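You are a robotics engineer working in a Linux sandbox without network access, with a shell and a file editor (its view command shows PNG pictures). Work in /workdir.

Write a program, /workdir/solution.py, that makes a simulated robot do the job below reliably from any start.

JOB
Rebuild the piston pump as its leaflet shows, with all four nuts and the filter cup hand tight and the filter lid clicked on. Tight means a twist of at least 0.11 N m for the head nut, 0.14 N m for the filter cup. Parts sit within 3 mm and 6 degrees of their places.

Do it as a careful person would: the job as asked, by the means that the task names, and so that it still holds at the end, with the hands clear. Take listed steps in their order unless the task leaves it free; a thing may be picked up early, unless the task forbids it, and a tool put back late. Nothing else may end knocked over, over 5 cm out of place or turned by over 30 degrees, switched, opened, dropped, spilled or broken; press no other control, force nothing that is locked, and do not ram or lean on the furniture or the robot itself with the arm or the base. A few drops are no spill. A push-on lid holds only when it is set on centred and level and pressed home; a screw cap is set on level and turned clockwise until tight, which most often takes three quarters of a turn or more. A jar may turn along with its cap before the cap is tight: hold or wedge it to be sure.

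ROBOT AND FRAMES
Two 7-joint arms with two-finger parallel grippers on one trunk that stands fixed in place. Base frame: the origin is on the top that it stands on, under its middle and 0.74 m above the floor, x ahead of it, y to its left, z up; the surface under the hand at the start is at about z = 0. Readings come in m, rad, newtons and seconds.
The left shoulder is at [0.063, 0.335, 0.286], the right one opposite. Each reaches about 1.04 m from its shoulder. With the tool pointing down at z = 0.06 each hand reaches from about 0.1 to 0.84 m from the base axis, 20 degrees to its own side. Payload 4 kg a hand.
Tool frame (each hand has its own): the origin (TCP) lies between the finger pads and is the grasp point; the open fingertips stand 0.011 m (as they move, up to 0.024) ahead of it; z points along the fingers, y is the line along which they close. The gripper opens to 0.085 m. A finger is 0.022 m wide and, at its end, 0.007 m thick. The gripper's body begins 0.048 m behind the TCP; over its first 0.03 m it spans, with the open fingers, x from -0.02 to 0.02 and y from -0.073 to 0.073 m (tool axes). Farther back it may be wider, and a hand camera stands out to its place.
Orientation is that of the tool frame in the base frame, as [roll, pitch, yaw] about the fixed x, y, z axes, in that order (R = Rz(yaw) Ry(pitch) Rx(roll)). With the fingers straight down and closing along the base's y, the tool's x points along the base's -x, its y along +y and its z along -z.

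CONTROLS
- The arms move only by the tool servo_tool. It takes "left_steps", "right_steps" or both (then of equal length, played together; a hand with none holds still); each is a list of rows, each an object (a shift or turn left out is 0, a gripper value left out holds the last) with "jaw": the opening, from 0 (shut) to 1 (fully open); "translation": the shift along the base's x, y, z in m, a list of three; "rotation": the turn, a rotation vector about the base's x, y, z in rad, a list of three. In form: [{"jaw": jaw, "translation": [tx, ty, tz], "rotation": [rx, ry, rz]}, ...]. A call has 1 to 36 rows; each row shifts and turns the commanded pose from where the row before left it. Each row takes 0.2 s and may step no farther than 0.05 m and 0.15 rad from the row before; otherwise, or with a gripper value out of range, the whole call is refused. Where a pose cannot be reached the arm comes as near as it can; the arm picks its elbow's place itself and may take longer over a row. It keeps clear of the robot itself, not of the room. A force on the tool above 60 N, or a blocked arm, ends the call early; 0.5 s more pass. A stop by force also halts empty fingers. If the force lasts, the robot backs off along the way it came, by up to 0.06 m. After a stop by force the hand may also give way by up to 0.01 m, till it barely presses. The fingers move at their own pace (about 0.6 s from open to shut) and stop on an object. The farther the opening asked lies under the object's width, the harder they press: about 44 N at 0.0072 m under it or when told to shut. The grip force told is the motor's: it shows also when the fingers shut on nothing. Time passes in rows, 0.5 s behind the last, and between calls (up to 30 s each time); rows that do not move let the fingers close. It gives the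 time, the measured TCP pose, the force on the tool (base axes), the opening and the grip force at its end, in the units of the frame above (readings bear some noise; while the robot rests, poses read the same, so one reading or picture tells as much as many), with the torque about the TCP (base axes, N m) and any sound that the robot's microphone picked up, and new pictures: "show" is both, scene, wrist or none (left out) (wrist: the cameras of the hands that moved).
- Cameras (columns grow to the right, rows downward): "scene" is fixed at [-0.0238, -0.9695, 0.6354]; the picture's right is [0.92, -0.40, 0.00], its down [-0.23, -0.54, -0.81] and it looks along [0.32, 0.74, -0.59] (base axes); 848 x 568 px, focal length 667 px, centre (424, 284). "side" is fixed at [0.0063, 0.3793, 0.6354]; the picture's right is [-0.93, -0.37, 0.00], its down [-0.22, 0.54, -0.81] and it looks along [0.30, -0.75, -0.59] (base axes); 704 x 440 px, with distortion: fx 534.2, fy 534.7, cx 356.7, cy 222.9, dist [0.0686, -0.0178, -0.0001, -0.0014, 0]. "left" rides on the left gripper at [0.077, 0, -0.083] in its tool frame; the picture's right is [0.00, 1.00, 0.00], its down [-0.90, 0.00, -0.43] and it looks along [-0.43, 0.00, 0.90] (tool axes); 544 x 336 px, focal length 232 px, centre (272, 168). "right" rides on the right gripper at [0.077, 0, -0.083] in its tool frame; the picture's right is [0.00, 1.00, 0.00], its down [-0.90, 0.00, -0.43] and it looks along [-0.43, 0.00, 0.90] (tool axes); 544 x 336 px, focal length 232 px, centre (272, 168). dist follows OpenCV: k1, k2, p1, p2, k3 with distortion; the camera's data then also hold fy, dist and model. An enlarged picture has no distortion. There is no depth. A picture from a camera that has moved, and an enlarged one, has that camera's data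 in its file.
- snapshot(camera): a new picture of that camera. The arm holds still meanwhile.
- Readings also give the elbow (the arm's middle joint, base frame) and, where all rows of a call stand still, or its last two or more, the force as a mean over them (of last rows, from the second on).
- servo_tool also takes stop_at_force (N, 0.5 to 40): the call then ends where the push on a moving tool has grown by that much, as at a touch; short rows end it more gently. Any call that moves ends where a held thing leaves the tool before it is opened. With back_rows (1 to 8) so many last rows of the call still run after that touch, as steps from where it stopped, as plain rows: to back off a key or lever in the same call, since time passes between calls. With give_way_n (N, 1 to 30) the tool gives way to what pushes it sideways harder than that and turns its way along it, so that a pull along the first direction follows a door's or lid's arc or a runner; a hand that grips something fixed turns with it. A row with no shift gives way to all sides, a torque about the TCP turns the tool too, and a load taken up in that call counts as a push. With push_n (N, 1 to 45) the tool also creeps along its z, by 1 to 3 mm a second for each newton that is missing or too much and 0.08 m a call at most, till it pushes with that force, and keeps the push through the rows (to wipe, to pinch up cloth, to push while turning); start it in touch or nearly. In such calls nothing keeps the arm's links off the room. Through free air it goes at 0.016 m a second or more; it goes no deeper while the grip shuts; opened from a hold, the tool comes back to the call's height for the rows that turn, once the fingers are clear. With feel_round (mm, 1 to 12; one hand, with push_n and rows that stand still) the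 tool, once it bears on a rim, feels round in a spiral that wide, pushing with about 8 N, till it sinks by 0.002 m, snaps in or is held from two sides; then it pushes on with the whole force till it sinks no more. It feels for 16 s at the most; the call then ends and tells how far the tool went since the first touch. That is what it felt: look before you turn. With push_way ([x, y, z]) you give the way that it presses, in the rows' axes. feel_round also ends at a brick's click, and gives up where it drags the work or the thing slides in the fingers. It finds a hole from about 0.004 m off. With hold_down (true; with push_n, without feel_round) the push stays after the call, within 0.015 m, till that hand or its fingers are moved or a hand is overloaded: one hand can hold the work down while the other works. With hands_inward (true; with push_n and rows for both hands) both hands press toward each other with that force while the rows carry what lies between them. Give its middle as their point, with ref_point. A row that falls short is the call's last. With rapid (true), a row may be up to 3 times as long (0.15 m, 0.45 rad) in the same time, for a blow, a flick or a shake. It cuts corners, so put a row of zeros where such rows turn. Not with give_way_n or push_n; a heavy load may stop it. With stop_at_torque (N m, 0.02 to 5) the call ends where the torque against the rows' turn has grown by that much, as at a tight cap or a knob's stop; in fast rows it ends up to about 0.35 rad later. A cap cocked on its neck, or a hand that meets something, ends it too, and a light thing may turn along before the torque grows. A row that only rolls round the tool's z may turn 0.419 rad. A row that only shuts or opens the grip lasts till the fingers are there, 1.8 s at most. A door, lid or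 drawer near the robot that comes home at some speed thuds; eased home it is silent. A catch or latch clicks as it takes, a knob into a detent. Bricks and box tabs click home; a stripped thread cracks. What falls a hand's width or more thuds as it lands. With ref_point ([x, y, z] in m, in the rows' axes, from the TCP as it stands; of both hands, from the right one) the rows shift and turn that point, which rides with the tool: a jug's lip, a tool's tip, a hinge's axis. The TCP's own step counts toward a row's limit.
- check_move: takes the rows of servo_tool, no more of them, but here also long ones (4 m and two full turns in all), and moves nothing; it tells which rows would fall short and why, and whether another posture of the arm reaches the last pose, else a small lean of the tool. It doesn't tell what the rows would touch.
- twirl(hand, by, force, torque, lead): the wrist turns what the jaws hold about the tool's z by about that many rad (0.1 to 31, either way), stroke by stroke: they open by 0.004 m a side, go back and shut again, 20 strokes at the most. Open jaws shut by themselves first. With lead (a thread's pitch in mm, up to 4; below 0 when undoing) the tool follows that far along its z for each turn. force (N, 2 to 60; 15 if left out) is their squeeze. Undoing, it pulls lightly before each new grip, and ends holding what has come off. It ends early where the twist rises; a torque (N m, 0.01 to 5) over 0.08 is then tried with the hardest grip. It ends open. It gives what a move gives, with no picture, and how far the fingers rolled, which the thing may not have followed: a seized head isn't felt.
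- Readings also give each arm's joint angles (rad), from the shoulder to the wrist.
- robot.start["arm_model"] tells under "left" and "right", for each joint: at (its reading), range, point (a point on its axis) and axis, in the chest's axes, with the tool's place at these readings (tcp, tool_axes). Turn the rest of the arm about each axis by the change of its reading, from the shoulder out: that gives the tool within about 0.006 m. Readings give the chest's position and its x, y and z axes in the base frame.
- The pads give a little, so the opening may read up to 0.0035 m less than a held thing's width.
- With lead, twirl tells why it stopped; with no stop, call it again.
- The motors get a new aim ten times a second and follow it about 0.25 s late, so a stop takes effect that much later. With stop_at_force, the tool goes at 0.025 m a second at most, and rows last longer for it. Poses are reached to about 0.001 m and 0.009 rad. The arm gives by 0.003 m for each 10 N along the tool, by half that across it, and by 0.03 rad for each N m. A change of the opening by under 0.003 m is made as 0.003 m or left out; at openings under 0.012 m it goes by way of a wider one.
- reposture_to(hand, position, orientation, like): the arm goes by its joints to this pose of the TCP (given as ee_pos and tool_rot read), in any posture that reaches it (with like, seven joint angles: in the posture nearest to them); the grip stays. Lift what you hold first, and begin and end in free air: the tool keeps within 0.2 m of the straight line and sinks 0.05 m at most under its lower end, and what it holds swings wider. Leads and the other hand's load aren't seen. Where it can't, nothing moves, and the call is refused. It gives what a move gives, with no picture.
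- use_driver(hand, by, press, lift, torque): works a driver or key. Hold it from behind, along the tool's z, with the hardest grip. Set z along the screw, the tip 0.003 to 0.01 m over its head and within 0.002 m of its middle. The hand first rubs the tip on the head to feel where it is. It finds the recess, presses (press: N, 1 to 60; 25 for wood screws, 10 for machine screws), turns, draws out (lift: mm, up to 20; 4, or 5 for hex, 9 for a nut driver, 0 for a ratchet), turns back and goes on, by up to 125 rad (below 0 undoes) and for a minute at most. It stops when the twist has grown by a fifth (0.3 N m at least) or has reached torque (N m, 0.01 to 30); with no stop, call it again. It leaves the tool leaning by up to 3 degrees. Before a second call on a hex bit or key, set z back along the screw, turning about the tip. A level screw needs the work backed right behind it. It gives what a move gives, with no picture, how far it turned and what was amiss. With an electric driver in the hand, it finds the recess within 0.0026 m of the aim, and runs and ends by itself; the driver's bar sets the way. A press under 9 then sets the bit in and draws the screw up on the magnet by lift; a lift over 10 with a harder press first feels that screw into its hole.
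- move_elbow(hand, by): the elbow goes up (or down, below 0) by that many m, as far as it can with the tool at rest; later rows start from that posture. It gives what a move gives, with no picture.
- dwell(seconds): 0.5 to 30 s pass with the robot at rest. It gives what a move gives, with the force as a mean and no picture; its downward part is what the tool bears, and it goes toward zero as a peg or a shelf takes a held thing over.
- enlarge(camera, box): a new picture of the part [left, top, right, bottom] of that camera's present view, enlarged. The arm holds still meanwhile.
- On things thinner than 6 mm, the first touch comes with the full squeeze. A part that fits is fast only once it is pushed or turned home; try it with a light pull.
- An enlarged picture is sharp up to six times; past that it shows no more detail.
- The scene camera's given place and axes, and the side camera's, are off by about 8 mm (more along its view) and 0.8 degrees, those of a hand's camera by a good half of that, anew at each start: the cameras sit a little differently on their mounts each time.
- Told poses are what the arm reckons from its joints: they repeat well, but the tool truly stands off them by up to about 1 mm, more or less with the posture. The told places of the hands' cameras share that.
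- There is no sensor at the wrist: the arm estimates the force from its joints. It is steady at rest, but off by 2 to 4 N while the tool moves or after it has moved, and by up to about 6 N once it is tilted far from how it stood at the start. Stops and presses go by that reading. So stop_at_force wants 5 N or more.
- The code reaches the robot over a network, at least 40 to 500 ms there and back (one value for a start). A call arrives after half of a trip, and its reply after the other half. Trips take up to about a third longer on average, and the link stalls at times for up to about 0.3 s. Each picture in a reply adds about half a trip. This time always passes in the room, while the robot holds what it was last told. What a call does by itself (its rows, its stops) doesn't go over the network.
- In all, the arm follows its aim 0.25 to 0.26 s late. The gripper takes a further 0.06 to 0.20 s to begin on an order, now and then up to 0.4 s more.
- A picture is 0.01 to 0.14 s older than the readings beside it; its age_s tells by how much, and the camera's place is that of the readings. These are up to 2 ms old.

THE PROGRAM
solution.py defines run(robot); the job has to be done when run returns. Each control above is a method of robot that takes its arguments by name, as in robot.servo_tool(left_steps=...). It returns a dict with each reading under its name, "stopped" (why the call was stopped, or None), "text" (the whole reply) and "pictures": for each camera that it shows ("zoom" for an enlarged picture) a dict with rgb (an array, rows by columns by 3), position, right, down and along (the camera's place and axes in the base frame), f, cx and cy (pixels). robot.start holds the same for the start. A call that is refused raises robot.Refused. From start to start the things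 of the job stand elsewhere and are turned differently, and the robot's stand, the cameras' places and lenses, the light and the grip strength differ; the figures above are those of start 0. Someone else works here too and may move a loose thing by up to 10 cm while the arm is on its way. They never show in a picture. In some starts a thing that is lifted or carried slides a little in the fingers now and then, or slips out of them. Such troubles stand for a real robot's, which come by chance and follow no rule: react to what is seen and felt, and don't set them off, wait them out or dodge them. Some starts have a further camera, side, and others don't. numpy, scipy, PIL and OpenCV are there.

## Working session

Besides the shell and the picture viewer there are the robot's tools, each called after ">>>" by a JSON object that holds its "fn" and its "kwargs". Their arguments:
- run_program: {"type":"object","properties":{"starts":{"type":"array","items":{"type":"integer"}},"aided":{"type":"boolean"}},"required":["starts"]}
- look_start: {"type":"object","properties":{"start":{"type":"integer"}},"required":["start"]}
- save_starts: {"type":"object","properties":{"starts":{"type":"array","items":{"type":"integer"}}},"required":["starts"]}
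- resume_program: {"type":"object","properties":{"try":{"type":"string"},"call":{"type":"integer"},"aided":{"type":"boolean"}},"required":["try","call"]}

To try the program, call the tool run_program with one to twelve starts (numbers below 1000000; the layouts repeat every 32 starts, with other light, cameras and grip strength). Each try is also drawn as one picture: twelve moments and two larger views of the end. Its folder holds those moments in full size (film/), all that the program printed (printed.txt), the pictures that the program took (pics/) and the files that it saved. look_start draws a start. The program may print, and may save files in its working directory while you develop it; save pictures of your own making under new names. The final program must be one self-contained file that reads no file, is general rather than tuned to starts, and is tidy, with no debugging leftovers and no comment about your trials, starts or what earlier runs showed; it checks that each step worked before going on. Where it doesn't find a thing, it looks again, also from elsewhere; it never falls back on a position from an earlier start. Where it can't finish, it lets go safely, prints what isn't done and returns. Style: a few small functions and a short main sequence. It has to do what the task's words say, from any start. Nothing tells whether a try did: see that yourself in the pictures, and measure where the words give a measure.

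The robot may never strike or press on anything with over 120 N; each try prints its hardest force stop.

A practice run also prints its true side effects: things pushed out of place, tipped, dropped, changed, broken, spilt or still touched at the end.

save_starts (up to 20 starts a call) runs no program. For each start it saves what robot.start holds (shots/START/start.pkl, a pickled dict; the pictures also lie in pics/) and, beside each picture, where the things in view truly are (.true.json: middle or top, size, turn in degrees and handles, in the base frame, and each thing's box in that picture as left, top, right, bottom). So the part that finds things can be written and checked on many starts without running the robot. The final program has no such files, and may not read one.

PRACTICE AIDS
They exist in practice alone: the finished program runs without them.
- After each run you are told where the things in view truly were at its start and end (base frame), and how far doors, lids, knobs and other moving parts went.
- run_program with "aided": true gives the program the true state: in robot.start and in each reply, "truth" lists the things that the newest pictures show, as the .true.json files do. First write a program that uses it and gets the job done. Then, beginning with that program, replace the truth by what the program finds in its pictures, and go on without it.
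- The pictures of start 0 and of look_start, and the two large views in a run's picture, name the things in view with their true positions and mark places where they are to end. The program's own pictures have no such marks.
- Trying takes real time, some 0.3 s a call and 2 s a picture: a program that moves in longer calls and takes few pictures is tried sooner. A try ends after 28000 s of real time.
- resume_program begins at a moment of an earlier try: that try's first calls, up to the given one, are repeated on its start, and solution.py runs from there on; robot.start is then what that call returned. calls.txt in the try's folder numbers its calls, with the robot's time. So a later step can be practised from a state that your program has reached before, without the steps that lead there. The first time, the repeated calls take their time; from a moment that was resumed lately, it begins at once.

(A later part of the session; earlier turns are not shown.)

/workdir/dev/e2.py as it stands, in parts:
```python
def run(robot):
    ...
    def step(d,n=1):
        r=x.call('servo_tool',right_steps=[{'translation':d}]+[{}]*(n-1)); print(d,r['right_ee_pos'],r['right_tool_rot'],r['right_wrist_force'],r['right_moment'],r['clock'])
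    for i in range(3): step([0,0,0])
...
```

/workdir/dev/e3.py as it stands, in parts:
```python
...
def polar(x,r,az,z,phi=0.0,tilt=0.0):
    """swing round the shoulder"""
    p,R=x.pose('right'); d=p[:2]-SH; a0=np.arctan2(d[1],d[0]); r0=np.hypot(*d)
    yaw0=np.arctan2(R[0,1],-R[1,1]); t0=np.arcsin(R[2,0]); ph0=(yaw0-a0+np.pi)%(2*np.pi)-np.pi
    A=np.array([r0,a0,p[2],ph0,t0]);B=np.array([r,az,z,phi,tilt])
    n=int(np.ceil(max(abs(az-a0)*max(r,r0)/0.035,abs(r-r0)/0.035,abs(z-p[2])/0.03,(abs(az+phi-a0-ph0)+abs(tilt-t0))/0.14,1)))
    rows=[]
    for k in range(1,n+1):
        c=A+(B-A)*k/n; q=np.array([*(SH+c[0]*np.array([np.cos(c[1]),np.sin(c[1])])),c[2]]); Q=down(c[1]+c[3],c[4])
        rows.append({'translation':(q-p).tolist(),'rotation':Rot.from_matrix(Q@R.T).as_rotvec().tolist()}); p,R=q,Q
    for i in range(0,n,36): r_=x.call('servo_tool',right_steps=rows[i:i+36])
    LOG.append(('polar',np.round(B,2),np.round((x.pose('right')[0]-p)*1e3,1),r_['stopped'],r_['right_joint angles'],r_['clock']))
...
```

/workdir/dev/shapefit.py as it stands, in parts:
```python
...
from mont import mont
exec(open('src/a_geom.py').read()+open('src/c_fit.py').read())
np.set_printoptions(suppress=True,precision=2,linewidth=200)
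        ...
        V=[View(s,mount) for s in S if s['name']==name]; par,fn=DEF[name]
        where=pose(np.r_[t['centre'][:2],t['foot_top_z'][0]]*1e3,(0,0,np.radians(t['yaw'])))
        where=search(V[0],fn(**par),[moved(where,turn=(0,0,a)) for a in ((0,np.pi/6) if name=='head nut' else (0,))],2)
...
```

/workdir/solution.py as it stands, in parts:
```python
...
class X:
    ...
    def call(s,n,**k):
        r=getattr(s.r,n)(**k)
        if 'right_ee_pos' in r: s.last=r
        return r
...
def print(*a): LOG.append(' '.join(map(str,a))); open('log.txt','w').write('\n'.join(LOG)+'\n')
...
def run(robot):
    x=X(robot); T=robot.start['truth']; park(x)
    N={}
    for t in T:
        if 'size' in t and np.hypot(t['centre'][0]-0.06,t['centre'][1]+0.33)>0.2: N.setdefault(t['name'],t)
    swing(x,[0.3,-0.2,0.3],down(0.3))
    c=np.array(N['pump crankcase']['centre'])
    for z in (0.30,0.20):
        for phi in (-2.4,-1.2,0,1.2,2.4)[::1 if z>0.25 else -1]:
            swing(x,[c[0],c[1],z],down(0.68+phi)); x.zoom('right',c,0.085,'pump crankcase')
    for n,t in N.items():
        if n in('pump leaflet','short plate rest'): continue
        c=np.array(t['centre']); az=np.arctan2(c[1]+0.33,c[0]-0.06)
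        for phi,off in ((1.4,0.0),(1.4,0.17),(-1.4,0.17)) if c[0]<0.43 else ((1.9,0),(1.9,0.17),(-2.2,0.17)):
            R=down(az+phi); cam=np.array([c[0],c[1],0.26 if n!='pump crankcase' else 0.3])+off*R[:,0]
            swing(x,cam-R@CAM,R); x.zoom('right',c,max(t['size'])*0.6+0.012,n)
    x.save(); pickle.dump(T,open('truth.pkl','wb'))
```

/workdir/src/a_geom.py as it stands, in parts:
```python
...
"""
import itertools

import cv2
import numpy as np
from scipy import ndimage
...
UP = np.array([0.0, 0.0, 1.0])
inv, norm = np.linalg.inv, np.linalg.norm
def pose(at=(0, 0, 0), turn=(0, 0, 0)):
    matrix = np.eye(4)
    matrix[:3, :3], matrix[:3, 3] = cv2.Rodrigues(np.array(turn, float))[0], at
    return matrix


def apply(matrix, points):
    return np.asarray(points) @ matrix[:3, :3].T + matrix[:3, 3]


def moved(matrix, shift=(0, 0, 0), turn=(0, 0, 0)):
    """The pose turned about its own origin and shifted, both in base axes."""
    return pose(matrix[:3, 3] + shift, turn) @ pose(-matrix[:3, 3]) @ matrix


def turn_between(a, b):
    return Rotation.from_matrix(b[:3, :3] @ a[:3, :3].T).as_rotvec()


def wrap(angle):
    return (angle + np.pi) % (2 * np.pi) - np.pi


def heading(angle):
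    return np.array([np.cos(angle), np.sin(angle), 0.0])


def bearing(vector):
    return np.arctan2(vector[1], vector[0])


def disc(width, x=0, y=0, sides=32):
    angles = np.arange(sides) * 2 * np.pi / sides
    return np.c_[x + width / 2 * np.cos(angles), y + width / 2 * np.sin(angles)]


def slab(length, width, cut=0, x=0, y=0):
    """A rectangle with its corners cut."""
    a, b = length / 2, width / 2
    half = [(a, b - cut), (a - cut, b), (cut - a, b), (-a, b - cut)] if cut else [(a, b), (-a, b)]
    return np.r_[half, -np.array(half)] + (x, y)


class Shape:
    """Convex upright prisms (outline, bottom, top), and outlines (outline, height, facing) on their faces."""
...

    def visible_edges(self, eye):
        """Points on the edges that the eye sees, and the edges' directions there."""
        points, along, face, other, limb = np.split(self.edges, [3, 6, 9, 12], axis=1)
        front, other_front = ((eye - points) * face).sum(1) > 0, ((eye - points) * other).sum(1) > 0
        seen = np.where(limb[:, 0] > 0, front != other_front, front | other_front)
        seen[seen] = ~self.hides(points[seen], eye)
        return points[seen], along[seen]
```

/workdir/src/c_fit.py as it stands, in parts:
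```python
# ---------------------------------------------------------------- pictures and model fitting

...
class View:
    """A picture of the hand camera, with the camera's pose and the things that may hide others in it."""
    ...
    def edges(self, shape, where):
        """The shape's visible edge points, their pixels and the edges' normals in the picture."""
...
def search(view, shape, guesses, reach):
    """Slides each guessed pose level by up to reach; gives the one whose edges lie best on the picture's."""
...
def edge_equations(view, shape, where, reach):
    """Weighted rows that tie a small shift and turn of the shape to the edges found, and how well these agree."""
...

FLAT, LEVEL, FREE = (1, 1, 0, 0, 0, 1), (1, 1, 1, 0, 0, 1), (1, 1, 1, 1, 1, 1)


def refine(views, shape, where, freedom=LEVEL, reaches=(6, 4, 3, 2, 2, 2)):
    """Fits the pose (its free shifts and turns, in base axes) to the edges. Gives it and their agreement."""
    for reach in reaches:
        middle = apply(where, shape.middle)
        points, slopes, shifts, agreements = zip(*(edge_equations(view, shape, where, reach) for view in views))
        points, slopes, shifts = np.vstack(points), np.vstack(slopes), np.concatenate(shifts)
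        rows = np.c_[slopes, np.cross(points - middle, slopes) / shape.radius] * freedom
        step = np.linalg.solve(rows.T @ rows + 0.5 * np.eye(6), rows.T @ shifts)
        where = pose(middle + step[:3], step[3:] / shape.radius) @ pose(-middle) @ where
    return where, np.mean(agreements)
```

View /workdir/pics/m.jpg

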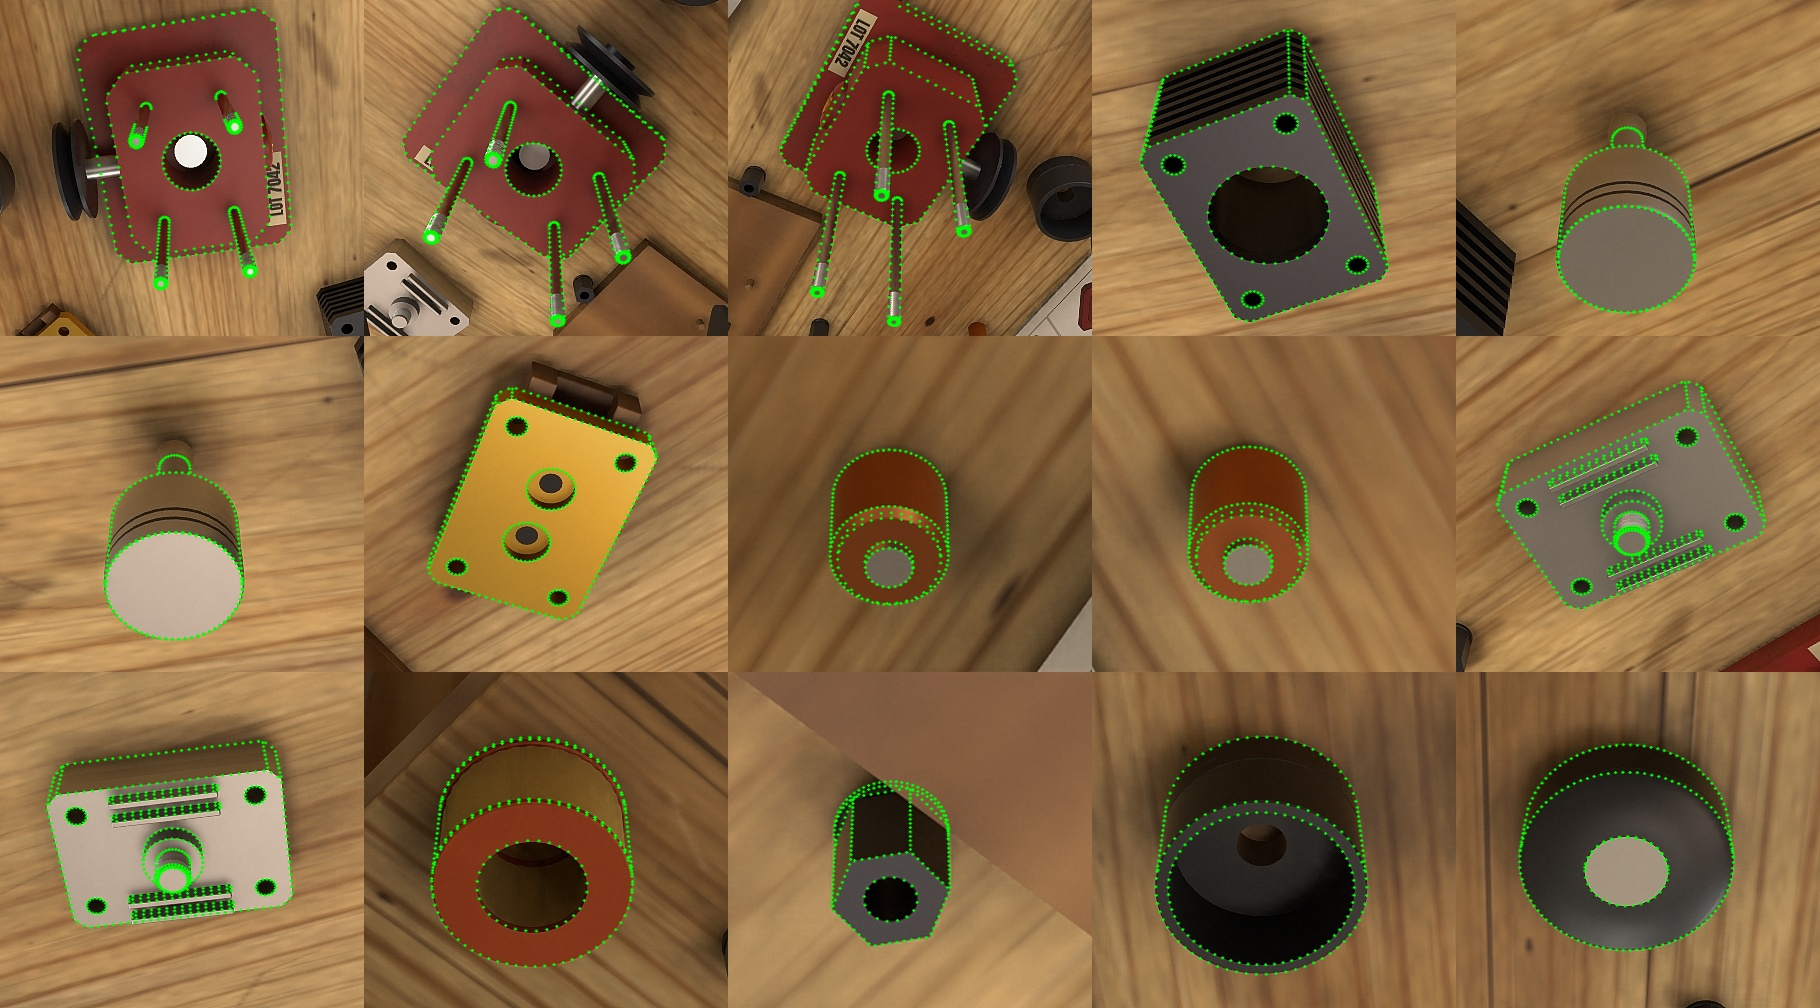

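```bash
cd /workdir; python3 - <<'E'
import re
s=open('src/a_geom.py').read()
s=s.replace("import itertools\n\n","import itertools\nfrom dataclasses import dataclass\n\n")
s=s.replace('''    def visible_edges(self, eye):''','''    def distance(self, points):
        """About how far the nearest of the points is from the shape (below 0 inside it)."""
        return min((points @ normals.T - offsets).max(1).min() for normals, offsets in self.planes)

    def visible_edges(self, eye):''')
open('src/a_geom.py','w').write(s)
s=open('src/c_fit.py').read()
i=s.index('FLAT, LEVEL, FREE')
s=s[:i]+'''FLAT, LEVEL, FREE = (1, 1, 0, 0, 0, 1), (1, 1, 1, 0, 0, 1), (1, 1, 1, 1, 1, 1)


def refine(views, shape, where, freedom=LEVEL, reaches=(6, 4, 3, 2, 2, 2)):
    """Fits the pose (its free shifts and turns, in base axes) to the edges. Gives it and their agreement."""
    for reach in reaches:
        middle = apply(where, shape.middle)
        points, slopes, shifts, agreements = zip(*(edge_equations(view, shape, where, reach) for view in views))
        points, slopes, shifts = np.vstack(points), np.vstack(slopes), np.concatenate(shifts)
        rows = np.c_[slopes, np.cross(points - middle, slopes) / shape.radius] * freedom
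        step = np.linalg.solve(rows.T @ rows + 0.5 * np.eye(6), rows.T @ shifts)
        where = pose(middle + step[:3], step[3:] / shape.radius) @ pose(-middle) @ where
    return where, np.mean(agreements)


def fit_mount(views, shape, where):
    """Fits how the camera sits on the hand together with the pose of a shape that stands on the bench."""
    mount = np.eye(4)
    for reach in (16, 12, 9, 6, 5, 4, 3, 3, 2, 2, 2):
        rows, shifts, agreements = [], [], []
        for view in views:
            view.camera = view.told @ mount
            points, slopes, shift, agreement = edge_equations(view, shape, where, reach)
            seen, seen_slopes = apply(inv(view.camera), points), slopes @ view.camera[:3, :3]
            rows.append(np.c_[np.c_[slopes, np.cross(points - where[:3, 3], slopes) / 100] * FLAT,
                              -seen_slopes, -np.cross(seen, seen_slopes) / 100])
            shifts.append(shift), agreements.append(agreement)
        rows, shifts = np.vstack(rows), np.concatenate(shifts)
        step = np.linalg.solve(rows.T @ rows + 0.5 * np.eye(12), rows.T @ shifts)
        where, mount = moved(where, step[:3], step[3:6] / 100), mount @ pose(step[6:9], step[9:] / 100)
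    return mount, where, np.mean(agreements)


'''
open('src/c_fit.py','w').write(s)
E
cat > src/b_parts.py <<'E'
# ---------------------------------------------------------------- the pump's parts

@dataclass(eq=False)
class Kind:
    name: str
    shape: Shape
    paint: str
    period: float = 0     # the turn about its axis after which it looks the same; 0 for round ones
    count: int = 1
    width: float = 0      # across its y, where it is gripped
    tips: float = 0       # how high on it the fingertips end


@dataclass(eq=False)
class Thing:
    kind: Kind
    where: np.ndarray
    score: float = 1.0

    @property
    def middle(self):
        return apply(self.where, self.kind.shape.middle)


STUDS = [(30, 19), (-30, -19), (30, -19), (-30, 19)]
POCKETS = [(11.5, 0), (-11.5, 0)]
DECK = slab(78, 56, 4)


def stud_holes(*heights):
    return [(disc(7.1, *stud, 16), z, 1 if z else -1) for stud in STUDS for z in heights]


CRANKCASE = Kind("crankcase", Shape(
    [(slab(132, 108, 8), 0, 12), (slab(96, 76, 10), 12, 50)] + [(disc(5.7, *stud, 10), 50, 133.3) for stud in STUDS],
    [(disc(30), 50, 1)]), "red", np.pi)
CYLINDER = Kind("finned cylinder", Shape(
    [(DECK, 0, 44)], stud_holes(0, 44) + [(disc(39), 44, 1), (disc(39), 0, -1)]), "black", np.pi, 1, 56, 24)
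PISTON = Kind("piston", Shape(
    [(disc(37.6), 39, 65.7), (disc(10, sides=12), 0, 39)]), "silver", 0, 1, 38, 52)
PLATE = Kind("valve plate", Shape(
    [(DECK, 0, 8)], stud_holes(0, 8) + [(disc(16.2, *at, 20), 8, 1) for at in POCKETS]), "brass", np.pi, 1, 56, 1.5)
VALVE = Kind("disc valve", Shape(
    [(disc(15), 0.7, 14.1), (disc(6.1, sides=12), 15, 16.5)]), "copper", 0, 2, 15, 6)
HEAD = Kind("cylinder head", Shape(
    [(DECK, 0, 20), (disc(20, sides=16), 20, 26), (disc(11.5, sides=12), 26, 34.5)],
    stud_holes(0, 20)), "silver", np.pi, 1, 56, 4)
NUT = Kind("head nut", Shape(
    [(disc(15, sides=18), 0, 1.2), (disc(15, sides=6), 1.2, 16)],
    [(disc(6.8, sides=16), 16, 1), (disc(6.8, sides=16), 0, -1)]), "black", np.pi / 3, 4, 13, 7)
CUP = Kind("filter cup", Shape(
    [(disc(50), 0, 30)], [(disc(44), 30, 1), (disc(12, sides=16), 0, -1)]), "black", 0, 1, 50, 14)
FILTER = Kind("pleated filter", Shape(
    [(disc(41.8), 0, 26)], [(disc(23), 26, 1), (disc(23), 0, -1)]), "copper", 0, 1, 42, 15)
LID = Kind("filter lid", Shape(
    [(disc(57), 0, 14.5)], [(disc(22), 18, 1), (disc(51), 0, -1)]), "black", 0, 1, 57, 3)
NUT_BLOCK = Kind("nut block", Shape([(slab(150, 104), 0, 11)]), "brown", np.pi)
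PISTON_BLOCK = Kind("piston block", Shape([(slab(60, 60), 0, 31)], [(disc(14, sides=16), 31, 1)]), "brown", np.pi / 2)
PARTS = [CYLINDER, PISTON, PLATE, VALVE, HEAD, NUT, CUP, FILTER, LID]


E
cat > src/e_arm.py <<'E'
# ---------------------------------------------------------------- the arm

OPEN, WRIST = 85, 309.5
CAMERA = pose((76.8, 0, -82.6), (0, -0.445, 0)) @ pose(turn=(0, 0, np.pi / 2))
PICTURE = np.array([544, 336])


class Trouble(Exception):
    """A step did not work."""


def hand_pose(at, yaw, lean=0.0):
    """Fingers down, the camera on the side that yaw points to, and the fingers leant towards that side."""
    return pose(at, (0, 0, yaw)) @ pose(turn=(np.pi, 0, 0)) @ pose(turn=(0, lean, 0))


def yaw_of(tool):
    return np.arctan2(tool[0, 1], -tool[1, 1])


def fingertip(width):
    """How far ahead of the TCP the fingertips stand at this opening."""
    return 24 - 13 * (max(width, 0) / OPEN) ** 2.6


def fingers(width):
    tip = fingertip(width)
    return Shape([(slab(23, 9, y=side * (width / 2 + 4)), tip - 40, tip + 0.5) for side in (1, -1)]
                 + [(slab(40, 50, y=side * (width / 2 + 22)), -70, tip - 38) for side in (1, -1)])


class Arm:
    def __init__(self, robot, side):
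        self.robot, self.side, self.reading = robot, side, robot.start
        joints = np.array(robot.start["arm_model"][side]["point"]) + robot.start["chest position"]
        self.shoulder = np.r_[joints[0, :2], joints[1, 2]] * 1000
        self.mount = np.eye(4)

    def call(self, control, **arguments):
        self.reading = getattr(self.robot, control)(**arguments)
        return self.reading

    @property
    def tool(self):
        turn = Rotation.from_euler("xyz", self.reading[self.side + "_tool_rot"]).as_rotvec()
        return pose(np.array(self.reading[self.side + "_ee_pos"]) * 1000, turn)

    @property
    def width(self):
        return self.reading[self.side + "_gripper_width"] * 1000

    def rows(self, path):
        return [{"translation": ((b - a)[:3, 3] / 1000).tolist(), "rotation": turn_between(a, b).tolist()}
                for a, b in zip([self.tool] + path, path)]

    def play(self, rows, opening=None, **options):
        """Runs the rows. Tells whether they ran to their end."""
        if opening is not None:
            rows[0]["jaw"] = float(np.clip(opening / OPEN, 0, 1))
        return not any(self.call("servo_tool", **{self.side + "_steps": rows[k:k + 36]}, **options)["stopped"]
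                       for k in range(0, len(rows), 36))

    def shift(self, by, turn=(0, 0, 0), step=30, **options):
        count = int(max(norm(by) / step, norm(turn) / 0.12)) + 1
        return self.play([{"translation": (np.array(by) / 1000 / count).tolist(),
                           "rotation": (np.array(turn) / count).tolist()} for _ in range(count)], **options)

    def glide(self, goal, start=None, **options):
        start = self.tool if start is None else start
        return self.shift((goal - start)[:3, 3], turn_between(start, goal), **options)

    def grip(self, opening):
        self.play([{}, {}], opening)

    def polar(self, tool):
        """The wrist's distance and bearing from the shoulder, the TCP's height, the hand's roll and its lean."""
        out = apply(tool, (0, 0, -WRIST)) - self.shoulder
        return np.array([norm(out[:2]), bearing(out), tool[2, 3], wrap(yaw_of(tool) - bearing(out)),
                         np.arctan2(tool[2, 0], -tool[2, 2])])

    def from_polar(self, radius, way, height, roll, lean):
        tool = hand_pose((0, 0, height), way + roll, lean)
        tool[:2, 3] = (self.shoulder + radius * heading(way) + WRIST * tool[:3, 2])[:2]
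        return tool

    def arc(self, stations):
        """Poses a row apart through these polar stations. Such a path swings round the arm's own base."""
        path = []
        for a, b in zip(stations, stations[1:]):
            radius, way, height, _, lean = np.abs(b - a)
            length = np.hypot(np.hypot(radius, way * max(a[0], b[0])), height) + WRIST * (lean + way * max(
                abs(np.sin(a[4])), abs(np.sin(b[4]))))
            count = int(np.ceil(max(length / 46, (abs((b - a)[[1, 3]].sum()) + lean) / 0.14) - 0.02))
            path += [self.from_polar(*(a + (b - a) * (k + 1) / count)) for k in range(count)]
        return path

    def picture(self, box):
        """Enlarges this box of the hand camera's view, at most six times."""
        half = np.clip((np.array(box[2:]) - box[:2]) / 2, PICTURE / 12, PICTURE / 2)
        middle = np.clip((np.array(box[2:]) + box[:2]) / 2, half, PICTURE - half)
        reply = self.robot.enlarge(camera=self.side, box=np.r_[middle - half, middle + half].round().astype(int).tolist())
        view = View(reply["pictures"]["zoom"], self.mount)
        view.tool = view.told @ inv(CAMERA)
        view.screens.append((fingers(self.width), view.tool))
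        return view

    def close_up(self, shape, where, margin):
        corners = apply(inv(self.tool @ CAMERA @ self.mount) @ where, np.vstack(shape.corners))
        lens = self.robot.start["pictures"][self.side]
        scale = lens["f"] / np.maximum(corners[:, 2:], 20)
        pixels = corners[:, :2] * scale + (lens["cx"], lens["cy"])
        return self.picture(np.r_[(pixels - margin * scale).min(0), (pixels + margin * scale).max(0)])


E
cat > dev/t1.py <<'E'
import pickle,time
np.set_printoptions(suppress=True,precision=2,linewidth=220)
SHOTS=[];LOGF=open('log.txt','w')
def log(*a): LOGF.write(' '.join(str(x) for x in a)+'\n'); LOGF.flush()
class Spy:
    def __init__(s,r): s.r=r; s.start=r.start; s.Refused=r.Refused; s.n=0
    def __getattr__(s,n):
        def f(**k):
            r=getattr(s.r,n)(**k); s.n+=1
            if n=='enlarge': SHOTS.append(r['pictures']['zoom'])
            elif 'clock' in r:
                o={a:b for a,b in k.items() if 'steps' not in a}
                extra=[l for l in r['text'].split('\n') if not l.startswith(('left','right_','chest','clock','right joints'))]
                log('  #%d'%s.n,r['clock'],n,len(k.get('right_steps',[])),o,np.array(r['right_ee_pos'])*1e3,'F',r['right_wrist_force'],'M',r['right_moment'],'w',r['right_gripper_width'],r['right_grasp_force'],extra)
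            return r
        return f
NV=[0]
def show(v,items,name):
    im=v.rgb.astype(np.uint8).copy()
    for shape,where in items:
        for p in v.edges(shape,where)[1]: cv2.circle(im,tuple((p*16).round().astype(int).tolist()),12,(0,255,0),-1,cv2.LINE_AA,4)
    NV[0]+=1; cv2.putText(im,'%d %s'%(NV[0],name),(4,14),0,0.5,(255,255,0)); cv2.imwrite('v%03d.jpg'%NV[0],im[...,::-1])
def go(arm,goal,h=230,opening=None):
    a,b=arm.polar(arm.tool),arm.polar(goal); h=max(h,b[2]); a2,b2=a.copy(),b.copy(); a2[2]=max(h,a[2]);b2[2]=h
    arm.play(arm.rows(arm.arc([a,a2,b2,b])),opening)
def desc(w): return '%s yaw %.1f tilt %s'%(w[:3,3],np.degrees(bearing(w[:,0])),np.degrees(w[:2,2]))
def look(arm,kind,guess,reach,freedom=LEVEL,screens=(),shape=None,name=''):
    shape=shape or kind.shape
    v=arm.close_up(shape,guess,reach+3); v.screens+=screens
    g=[moved(guess,turn=(0,0,a)) for a in (np.arange(-3,3)*np.pi/18 if kind is NUT and name=='bench' else [0])]
    w,sc=refine([v],shape,search(v,shape,g,reach),freedom)
    show(v,[(shape,w)],kind.name+' '+name); log('look',NV[0],kind.name,name,desc(w),'moved',(w-guess)[:3,3],'score %.2f'%sc)
    return w,v
def setup(robot):
    arm,left=Arm(robot,'right'),Arm(robot,'left')
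    a=left.polar(left.tool); b=a.copy(); b[0]-=40; b[2]=390; c=np.array([400,0.9,400,a[3],0]); left.play(left.rows(left.arc([a,b,c])))
    T=robot.start['truth']; t=[t for t in T if t['name']=='pump crankcase'][0]
    pump=pose((t['centre'][0]*1e3-8,t['centre'][1]*1e3,0),(0,0,-np.pi/2)); az=bearing(pump[:3,3]-arm.shoulder); V=[]
    for roll,off,z in ((-2.1,0,250),(0,-120,300),(2.1,0,250)):
        go(arm,hand_pose(pump[:3,3]+off*heading(az)+z*UP,az+roll),300 if not V else 250); V.append(arm.close_up(CRANKCASE.shape,pump,10))
    arm.mount,pump,sc=fit_mount(V,CRANKCASE.shape,pump); log('mount',arm.mount[:3,3],turn_between(np.eye(4),arm.mount)*1e3,desc(pump),sc)
    return arm,pump
def pick(arm,kind,t):
    w=pose(np.r_[t['centre'][:2],t['foot_top_z'][0]]*1e3,(0,0,np.radians(t['yaw']))); az=bearing(w[:3,3]-arm.shoulder)
    def grasp(w):
        if kind.period:
            ys=bearing(w[:,0])+np.arange(6)*kind.period; y=ys[np.argmin(np.abs(wrap(ys-az-(1.5 if w[0,3]>430 else 0))))]
        else: y=az+(-1.7 if w[0,3]>430 else 0)
        return hand_pose(w[:3,3]+(kind.tips+fingertip(kind.width))*UP,y)
    go(arm,moved(grasp(w),60*UP),opening=kind.width+12)
    w,v=look(arm,kind,w,6,name='bench'); g=grasp(w)
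    arm.glide(moved(g,25*UP),v.tool); arm.shift(-25*UP,step=5,stop_at_force=8); arm.grip(kind.width-8)
    held=inv(g)@w; arm.shift(40*UP,step=15); return held
def place(arm,kind,held,pump,seat,entry,yaw,stack):
    """seat: pose in pump frame; entry: height above the seat where it first touches"""
    if kind.period==np.pi:
        yaw=min((bearing(pump[:,0])+k*np.pi for k in (0,1)),key=lambda y:abs(wrap(y-bearing(pump[:3,3]-arm.shoulder))))
    def goal(pump,held,up):
        g=hand_pose((0,0,0),yaw)
        if kind.period==np.pi:
            e=(bearing(pump[:,0])-bearing((g@held)[:,0])+np.pi/2)%np.pi-np.pi/2; g=moved(g,turn=(0,0,e))
        return moved(g,apply(pump,seat)+up*UP-(g@held)[:3,3])
    up=max(entry+8,150-seat[2])
    g=goal(pump,held,up); go(arm,moved(g,-60*g[:3,0]),250)
    v=arm.close_up(Shape([(DECK,stack.high[2]-84,stack.high[2])]),pump,10); v.screens.append((kind.shape,v.tool@held))
    p2,sc=refine([v],stack,pump,LEVEL); show(v,[(stack,p2)],'pump'); log('pump',desc(p2),(p2-pump)[:3,3],sc); pump=p2
    arm.glide(goal(pump,held,entry+4),v.tool) if up<entry+10 else (arm.glide(goal(pump,held,up),v.tool),arm.glide(goal(pump,held,entry+4)))
    for k in range(3):
        w,v=look(arm,kind,arm.tool@held,5,FREE,name='held'); held=inv(v.tool)@w; log('  held',held[:3,3],np.degrees(held[:2,2]))
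        g=goal(pump,held,entry+4); e=(g-v.tool)[:3,3]; log('  err',e,np.degrees(turn_between(v.tool,g)))
        if norm(e[:2])<0.35: break
        arm.glide(g,v.tool)
    log('  seat z for tool',goal(pump,held,0)[2,3],'entry',goal(pump,held,entry)[2,3])
    return held
def stack_of(items):
    so=list(CRANKCASE.shape.solids);ma=list(CRANKCASE.shape.marks)
    for k,at in items:
        so+=[(o+at[:2],a+at[2],b+at[2]) for o,a,b in k.shape.solids]; ma+=[(o+at[:2],z+at[2],f) for o,z,f in k.shape.marks]
    return Shape(so,ma)
def tr(T,kind,arm): return sorted([t for t in T if t['name']==kind.name],key=lambda t:-norm(np.array(t['centre'][:2])*1e3-arm.shoulder[:2]))
E
cat > dev/t1main.py <<'E'
def run(robot):
    robot=Spy(robot); T=robot.start['truth']; arm,pump=setup(robot); items=[]
    try:
      for kind,i,seat,entry,stop in ((CYLINDER,0,(0,0,50),84,0),(PISTON,0,(0,0,26),68,18),(PLATE,0,(0,0,94),40,0),(VALVE,0,(11.5,0,98.5),3.5,0),(VALVE,1,(-11.5,0,98.5),3.5,0),(HEAD,0,(0,0,102),32,0)):
        held=pick(arm,kind,tr(T,kind,arm)[i])
        yaw=np.pi/2
        held=place(arm,kind,held,pump,np.array(seat),entry,yaw,stack_of(items))
        if kind is PISTON: arm.shift(-(4+36)*UP,step=5,stop_at_force=8); arm.shift(-(entry-36-stop)*UP,step=1.5,stop_at_force=8)
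        else:
            ok=arm.shift(-min(entry+7,10)*UP,step=1,stop_at_force=8)
            if ok and entry>10: ok=arm.shift(-(entry-10)*UP,step=5,stop_at_force=10) and arm.shift(-8*UP,step=1,stop_at_force=8)
        w,v=look(arm,kind,arm.tool@held,3,name='down')
        arm.grip(kind.width+8); arm.shift(70*UP)
        w,v=look(arm,kind,pump@pose(seat),5,name='after'); log('IN PUMP',desc(inv(pump)@w))
        if kind is not PISTON: items.append((kind,np.array(seat)))
      pickle.dump((arm.mount,pump,T),open('state.pkl','wb'))
    finally: pickle.dump(SHOTS,open('shots.pkl','wb'))
E
cat src/a_geom.py src/b_parts.py src/c_fit.py src/e_arm.py dev/t1.py dev/t1main.py > solution.py; python3 -c "
exec(open('solution.py').read());print(CAMERA)"; rm -f log.txt
```

```text
[[  0.    -0.9   -0.43  76.8 ]
 [  1.     0.     0.     0.  ]
 [  0.    -0.43   0.9  -82.6 ]
 [  0.     0.     0.     1.  ]]
```

>>> {"fn": "run_program", "kwargs": {"starts": [15], "aided": true}}

```text
start 15: the program ran to its end; ended at 184 s after 135 calls; force stops 0; side effects: none; picture: runs/010_start15/film.png
truly, at the start (base frame, m): finned cylinder middle [0.219, 0.023, 0.022], turned -171.0 degrees; piston middle [0.219, 0.119, 0.033], turned 96.0 degrees; valve plate middle [0.425, 0.034, 0.016], turned -56.0 degrees; disc valve middle [0.488, -0.254, 0.008], turned -159.0 degrees; disc valve middle [0.314, -0.404, 0.008], turned -40.0 degrees; cylinder head middle [0.184, -0.106, 0.018], turned -101.0 degrees; pleated filter middle [0.49, -0.42, 0.013], turned -7.0 degrees; head nut middle [0.196, -0.206, 0.008], turned 55.0 degrees; head nut middle [0.27, -0.198, 0.008], turned -97.0 degrees; head nut middle [0.48, -0.359, 0.008], turned 68.0 degrees; head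 nut middle [0.373, -0.313, 0.008], turned 53.0 degrees; filter cup middle [0.463, -0.102, 0.015], turned -140.0 degrees; filter lid middle [0.399, -0.379, 0.009], turned 94.0 degrees; pump leaflet middle [0.614, -0.105, 0.133], turned -90.0 degrees; pump crankcase middle [0.338, -0.105, 0.067], turned -90.0 degrees; short plate rest middle [0.425, 0.034, 0.006], turned -56.0 degrees
truly, at the end (base frame, m): finned cylinder middle [0.281, 0.052, 0.022], turned -172.0 degrees; piston middle [0.33, -0.105, 0.057], turned 117.0 degrees; valve plate middle [0.331, -0.104, 0.094], turned -90.0 degrees; disc valve middle [0.331, -0.117, 0.102], turned 15.0 degrees; disc valve middle [0.331, -0.093, 0.102], turned 67.0 degrees; cylinder head middle [0.331, -0.105, 0.115], turned -90.0 degrees; pleated filter middle [0.49, -0.42, 0.013], turned -7.0 degrees; head nut middle [0.196, -0.206, 0.008], turned 55.0 degrees; head nut middle [0.27, -0.198, 0.008], turned -97.0 degrees; head nut middle [0.48, -0.359, 0.008], turned 68.0 degrees; head nut middle [0.373, -0.313, 0.008], turned 53.0 degrees; filter cup middle [0.463, -0.102, 0.015], turned -140.0 degrees; filter lid middle [0.399, -0.379, 0.009], turned 94.0 degrees; pump crankcase middle [0.338, -0.105, 0.067], turned -90.0 degrees; short plate rest middle [0.426, 0.034, 0.006], turned -56.0 degrees; pegged nut block middle [0.275, -0.283, 0.009], turned -89.0 degrees
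```

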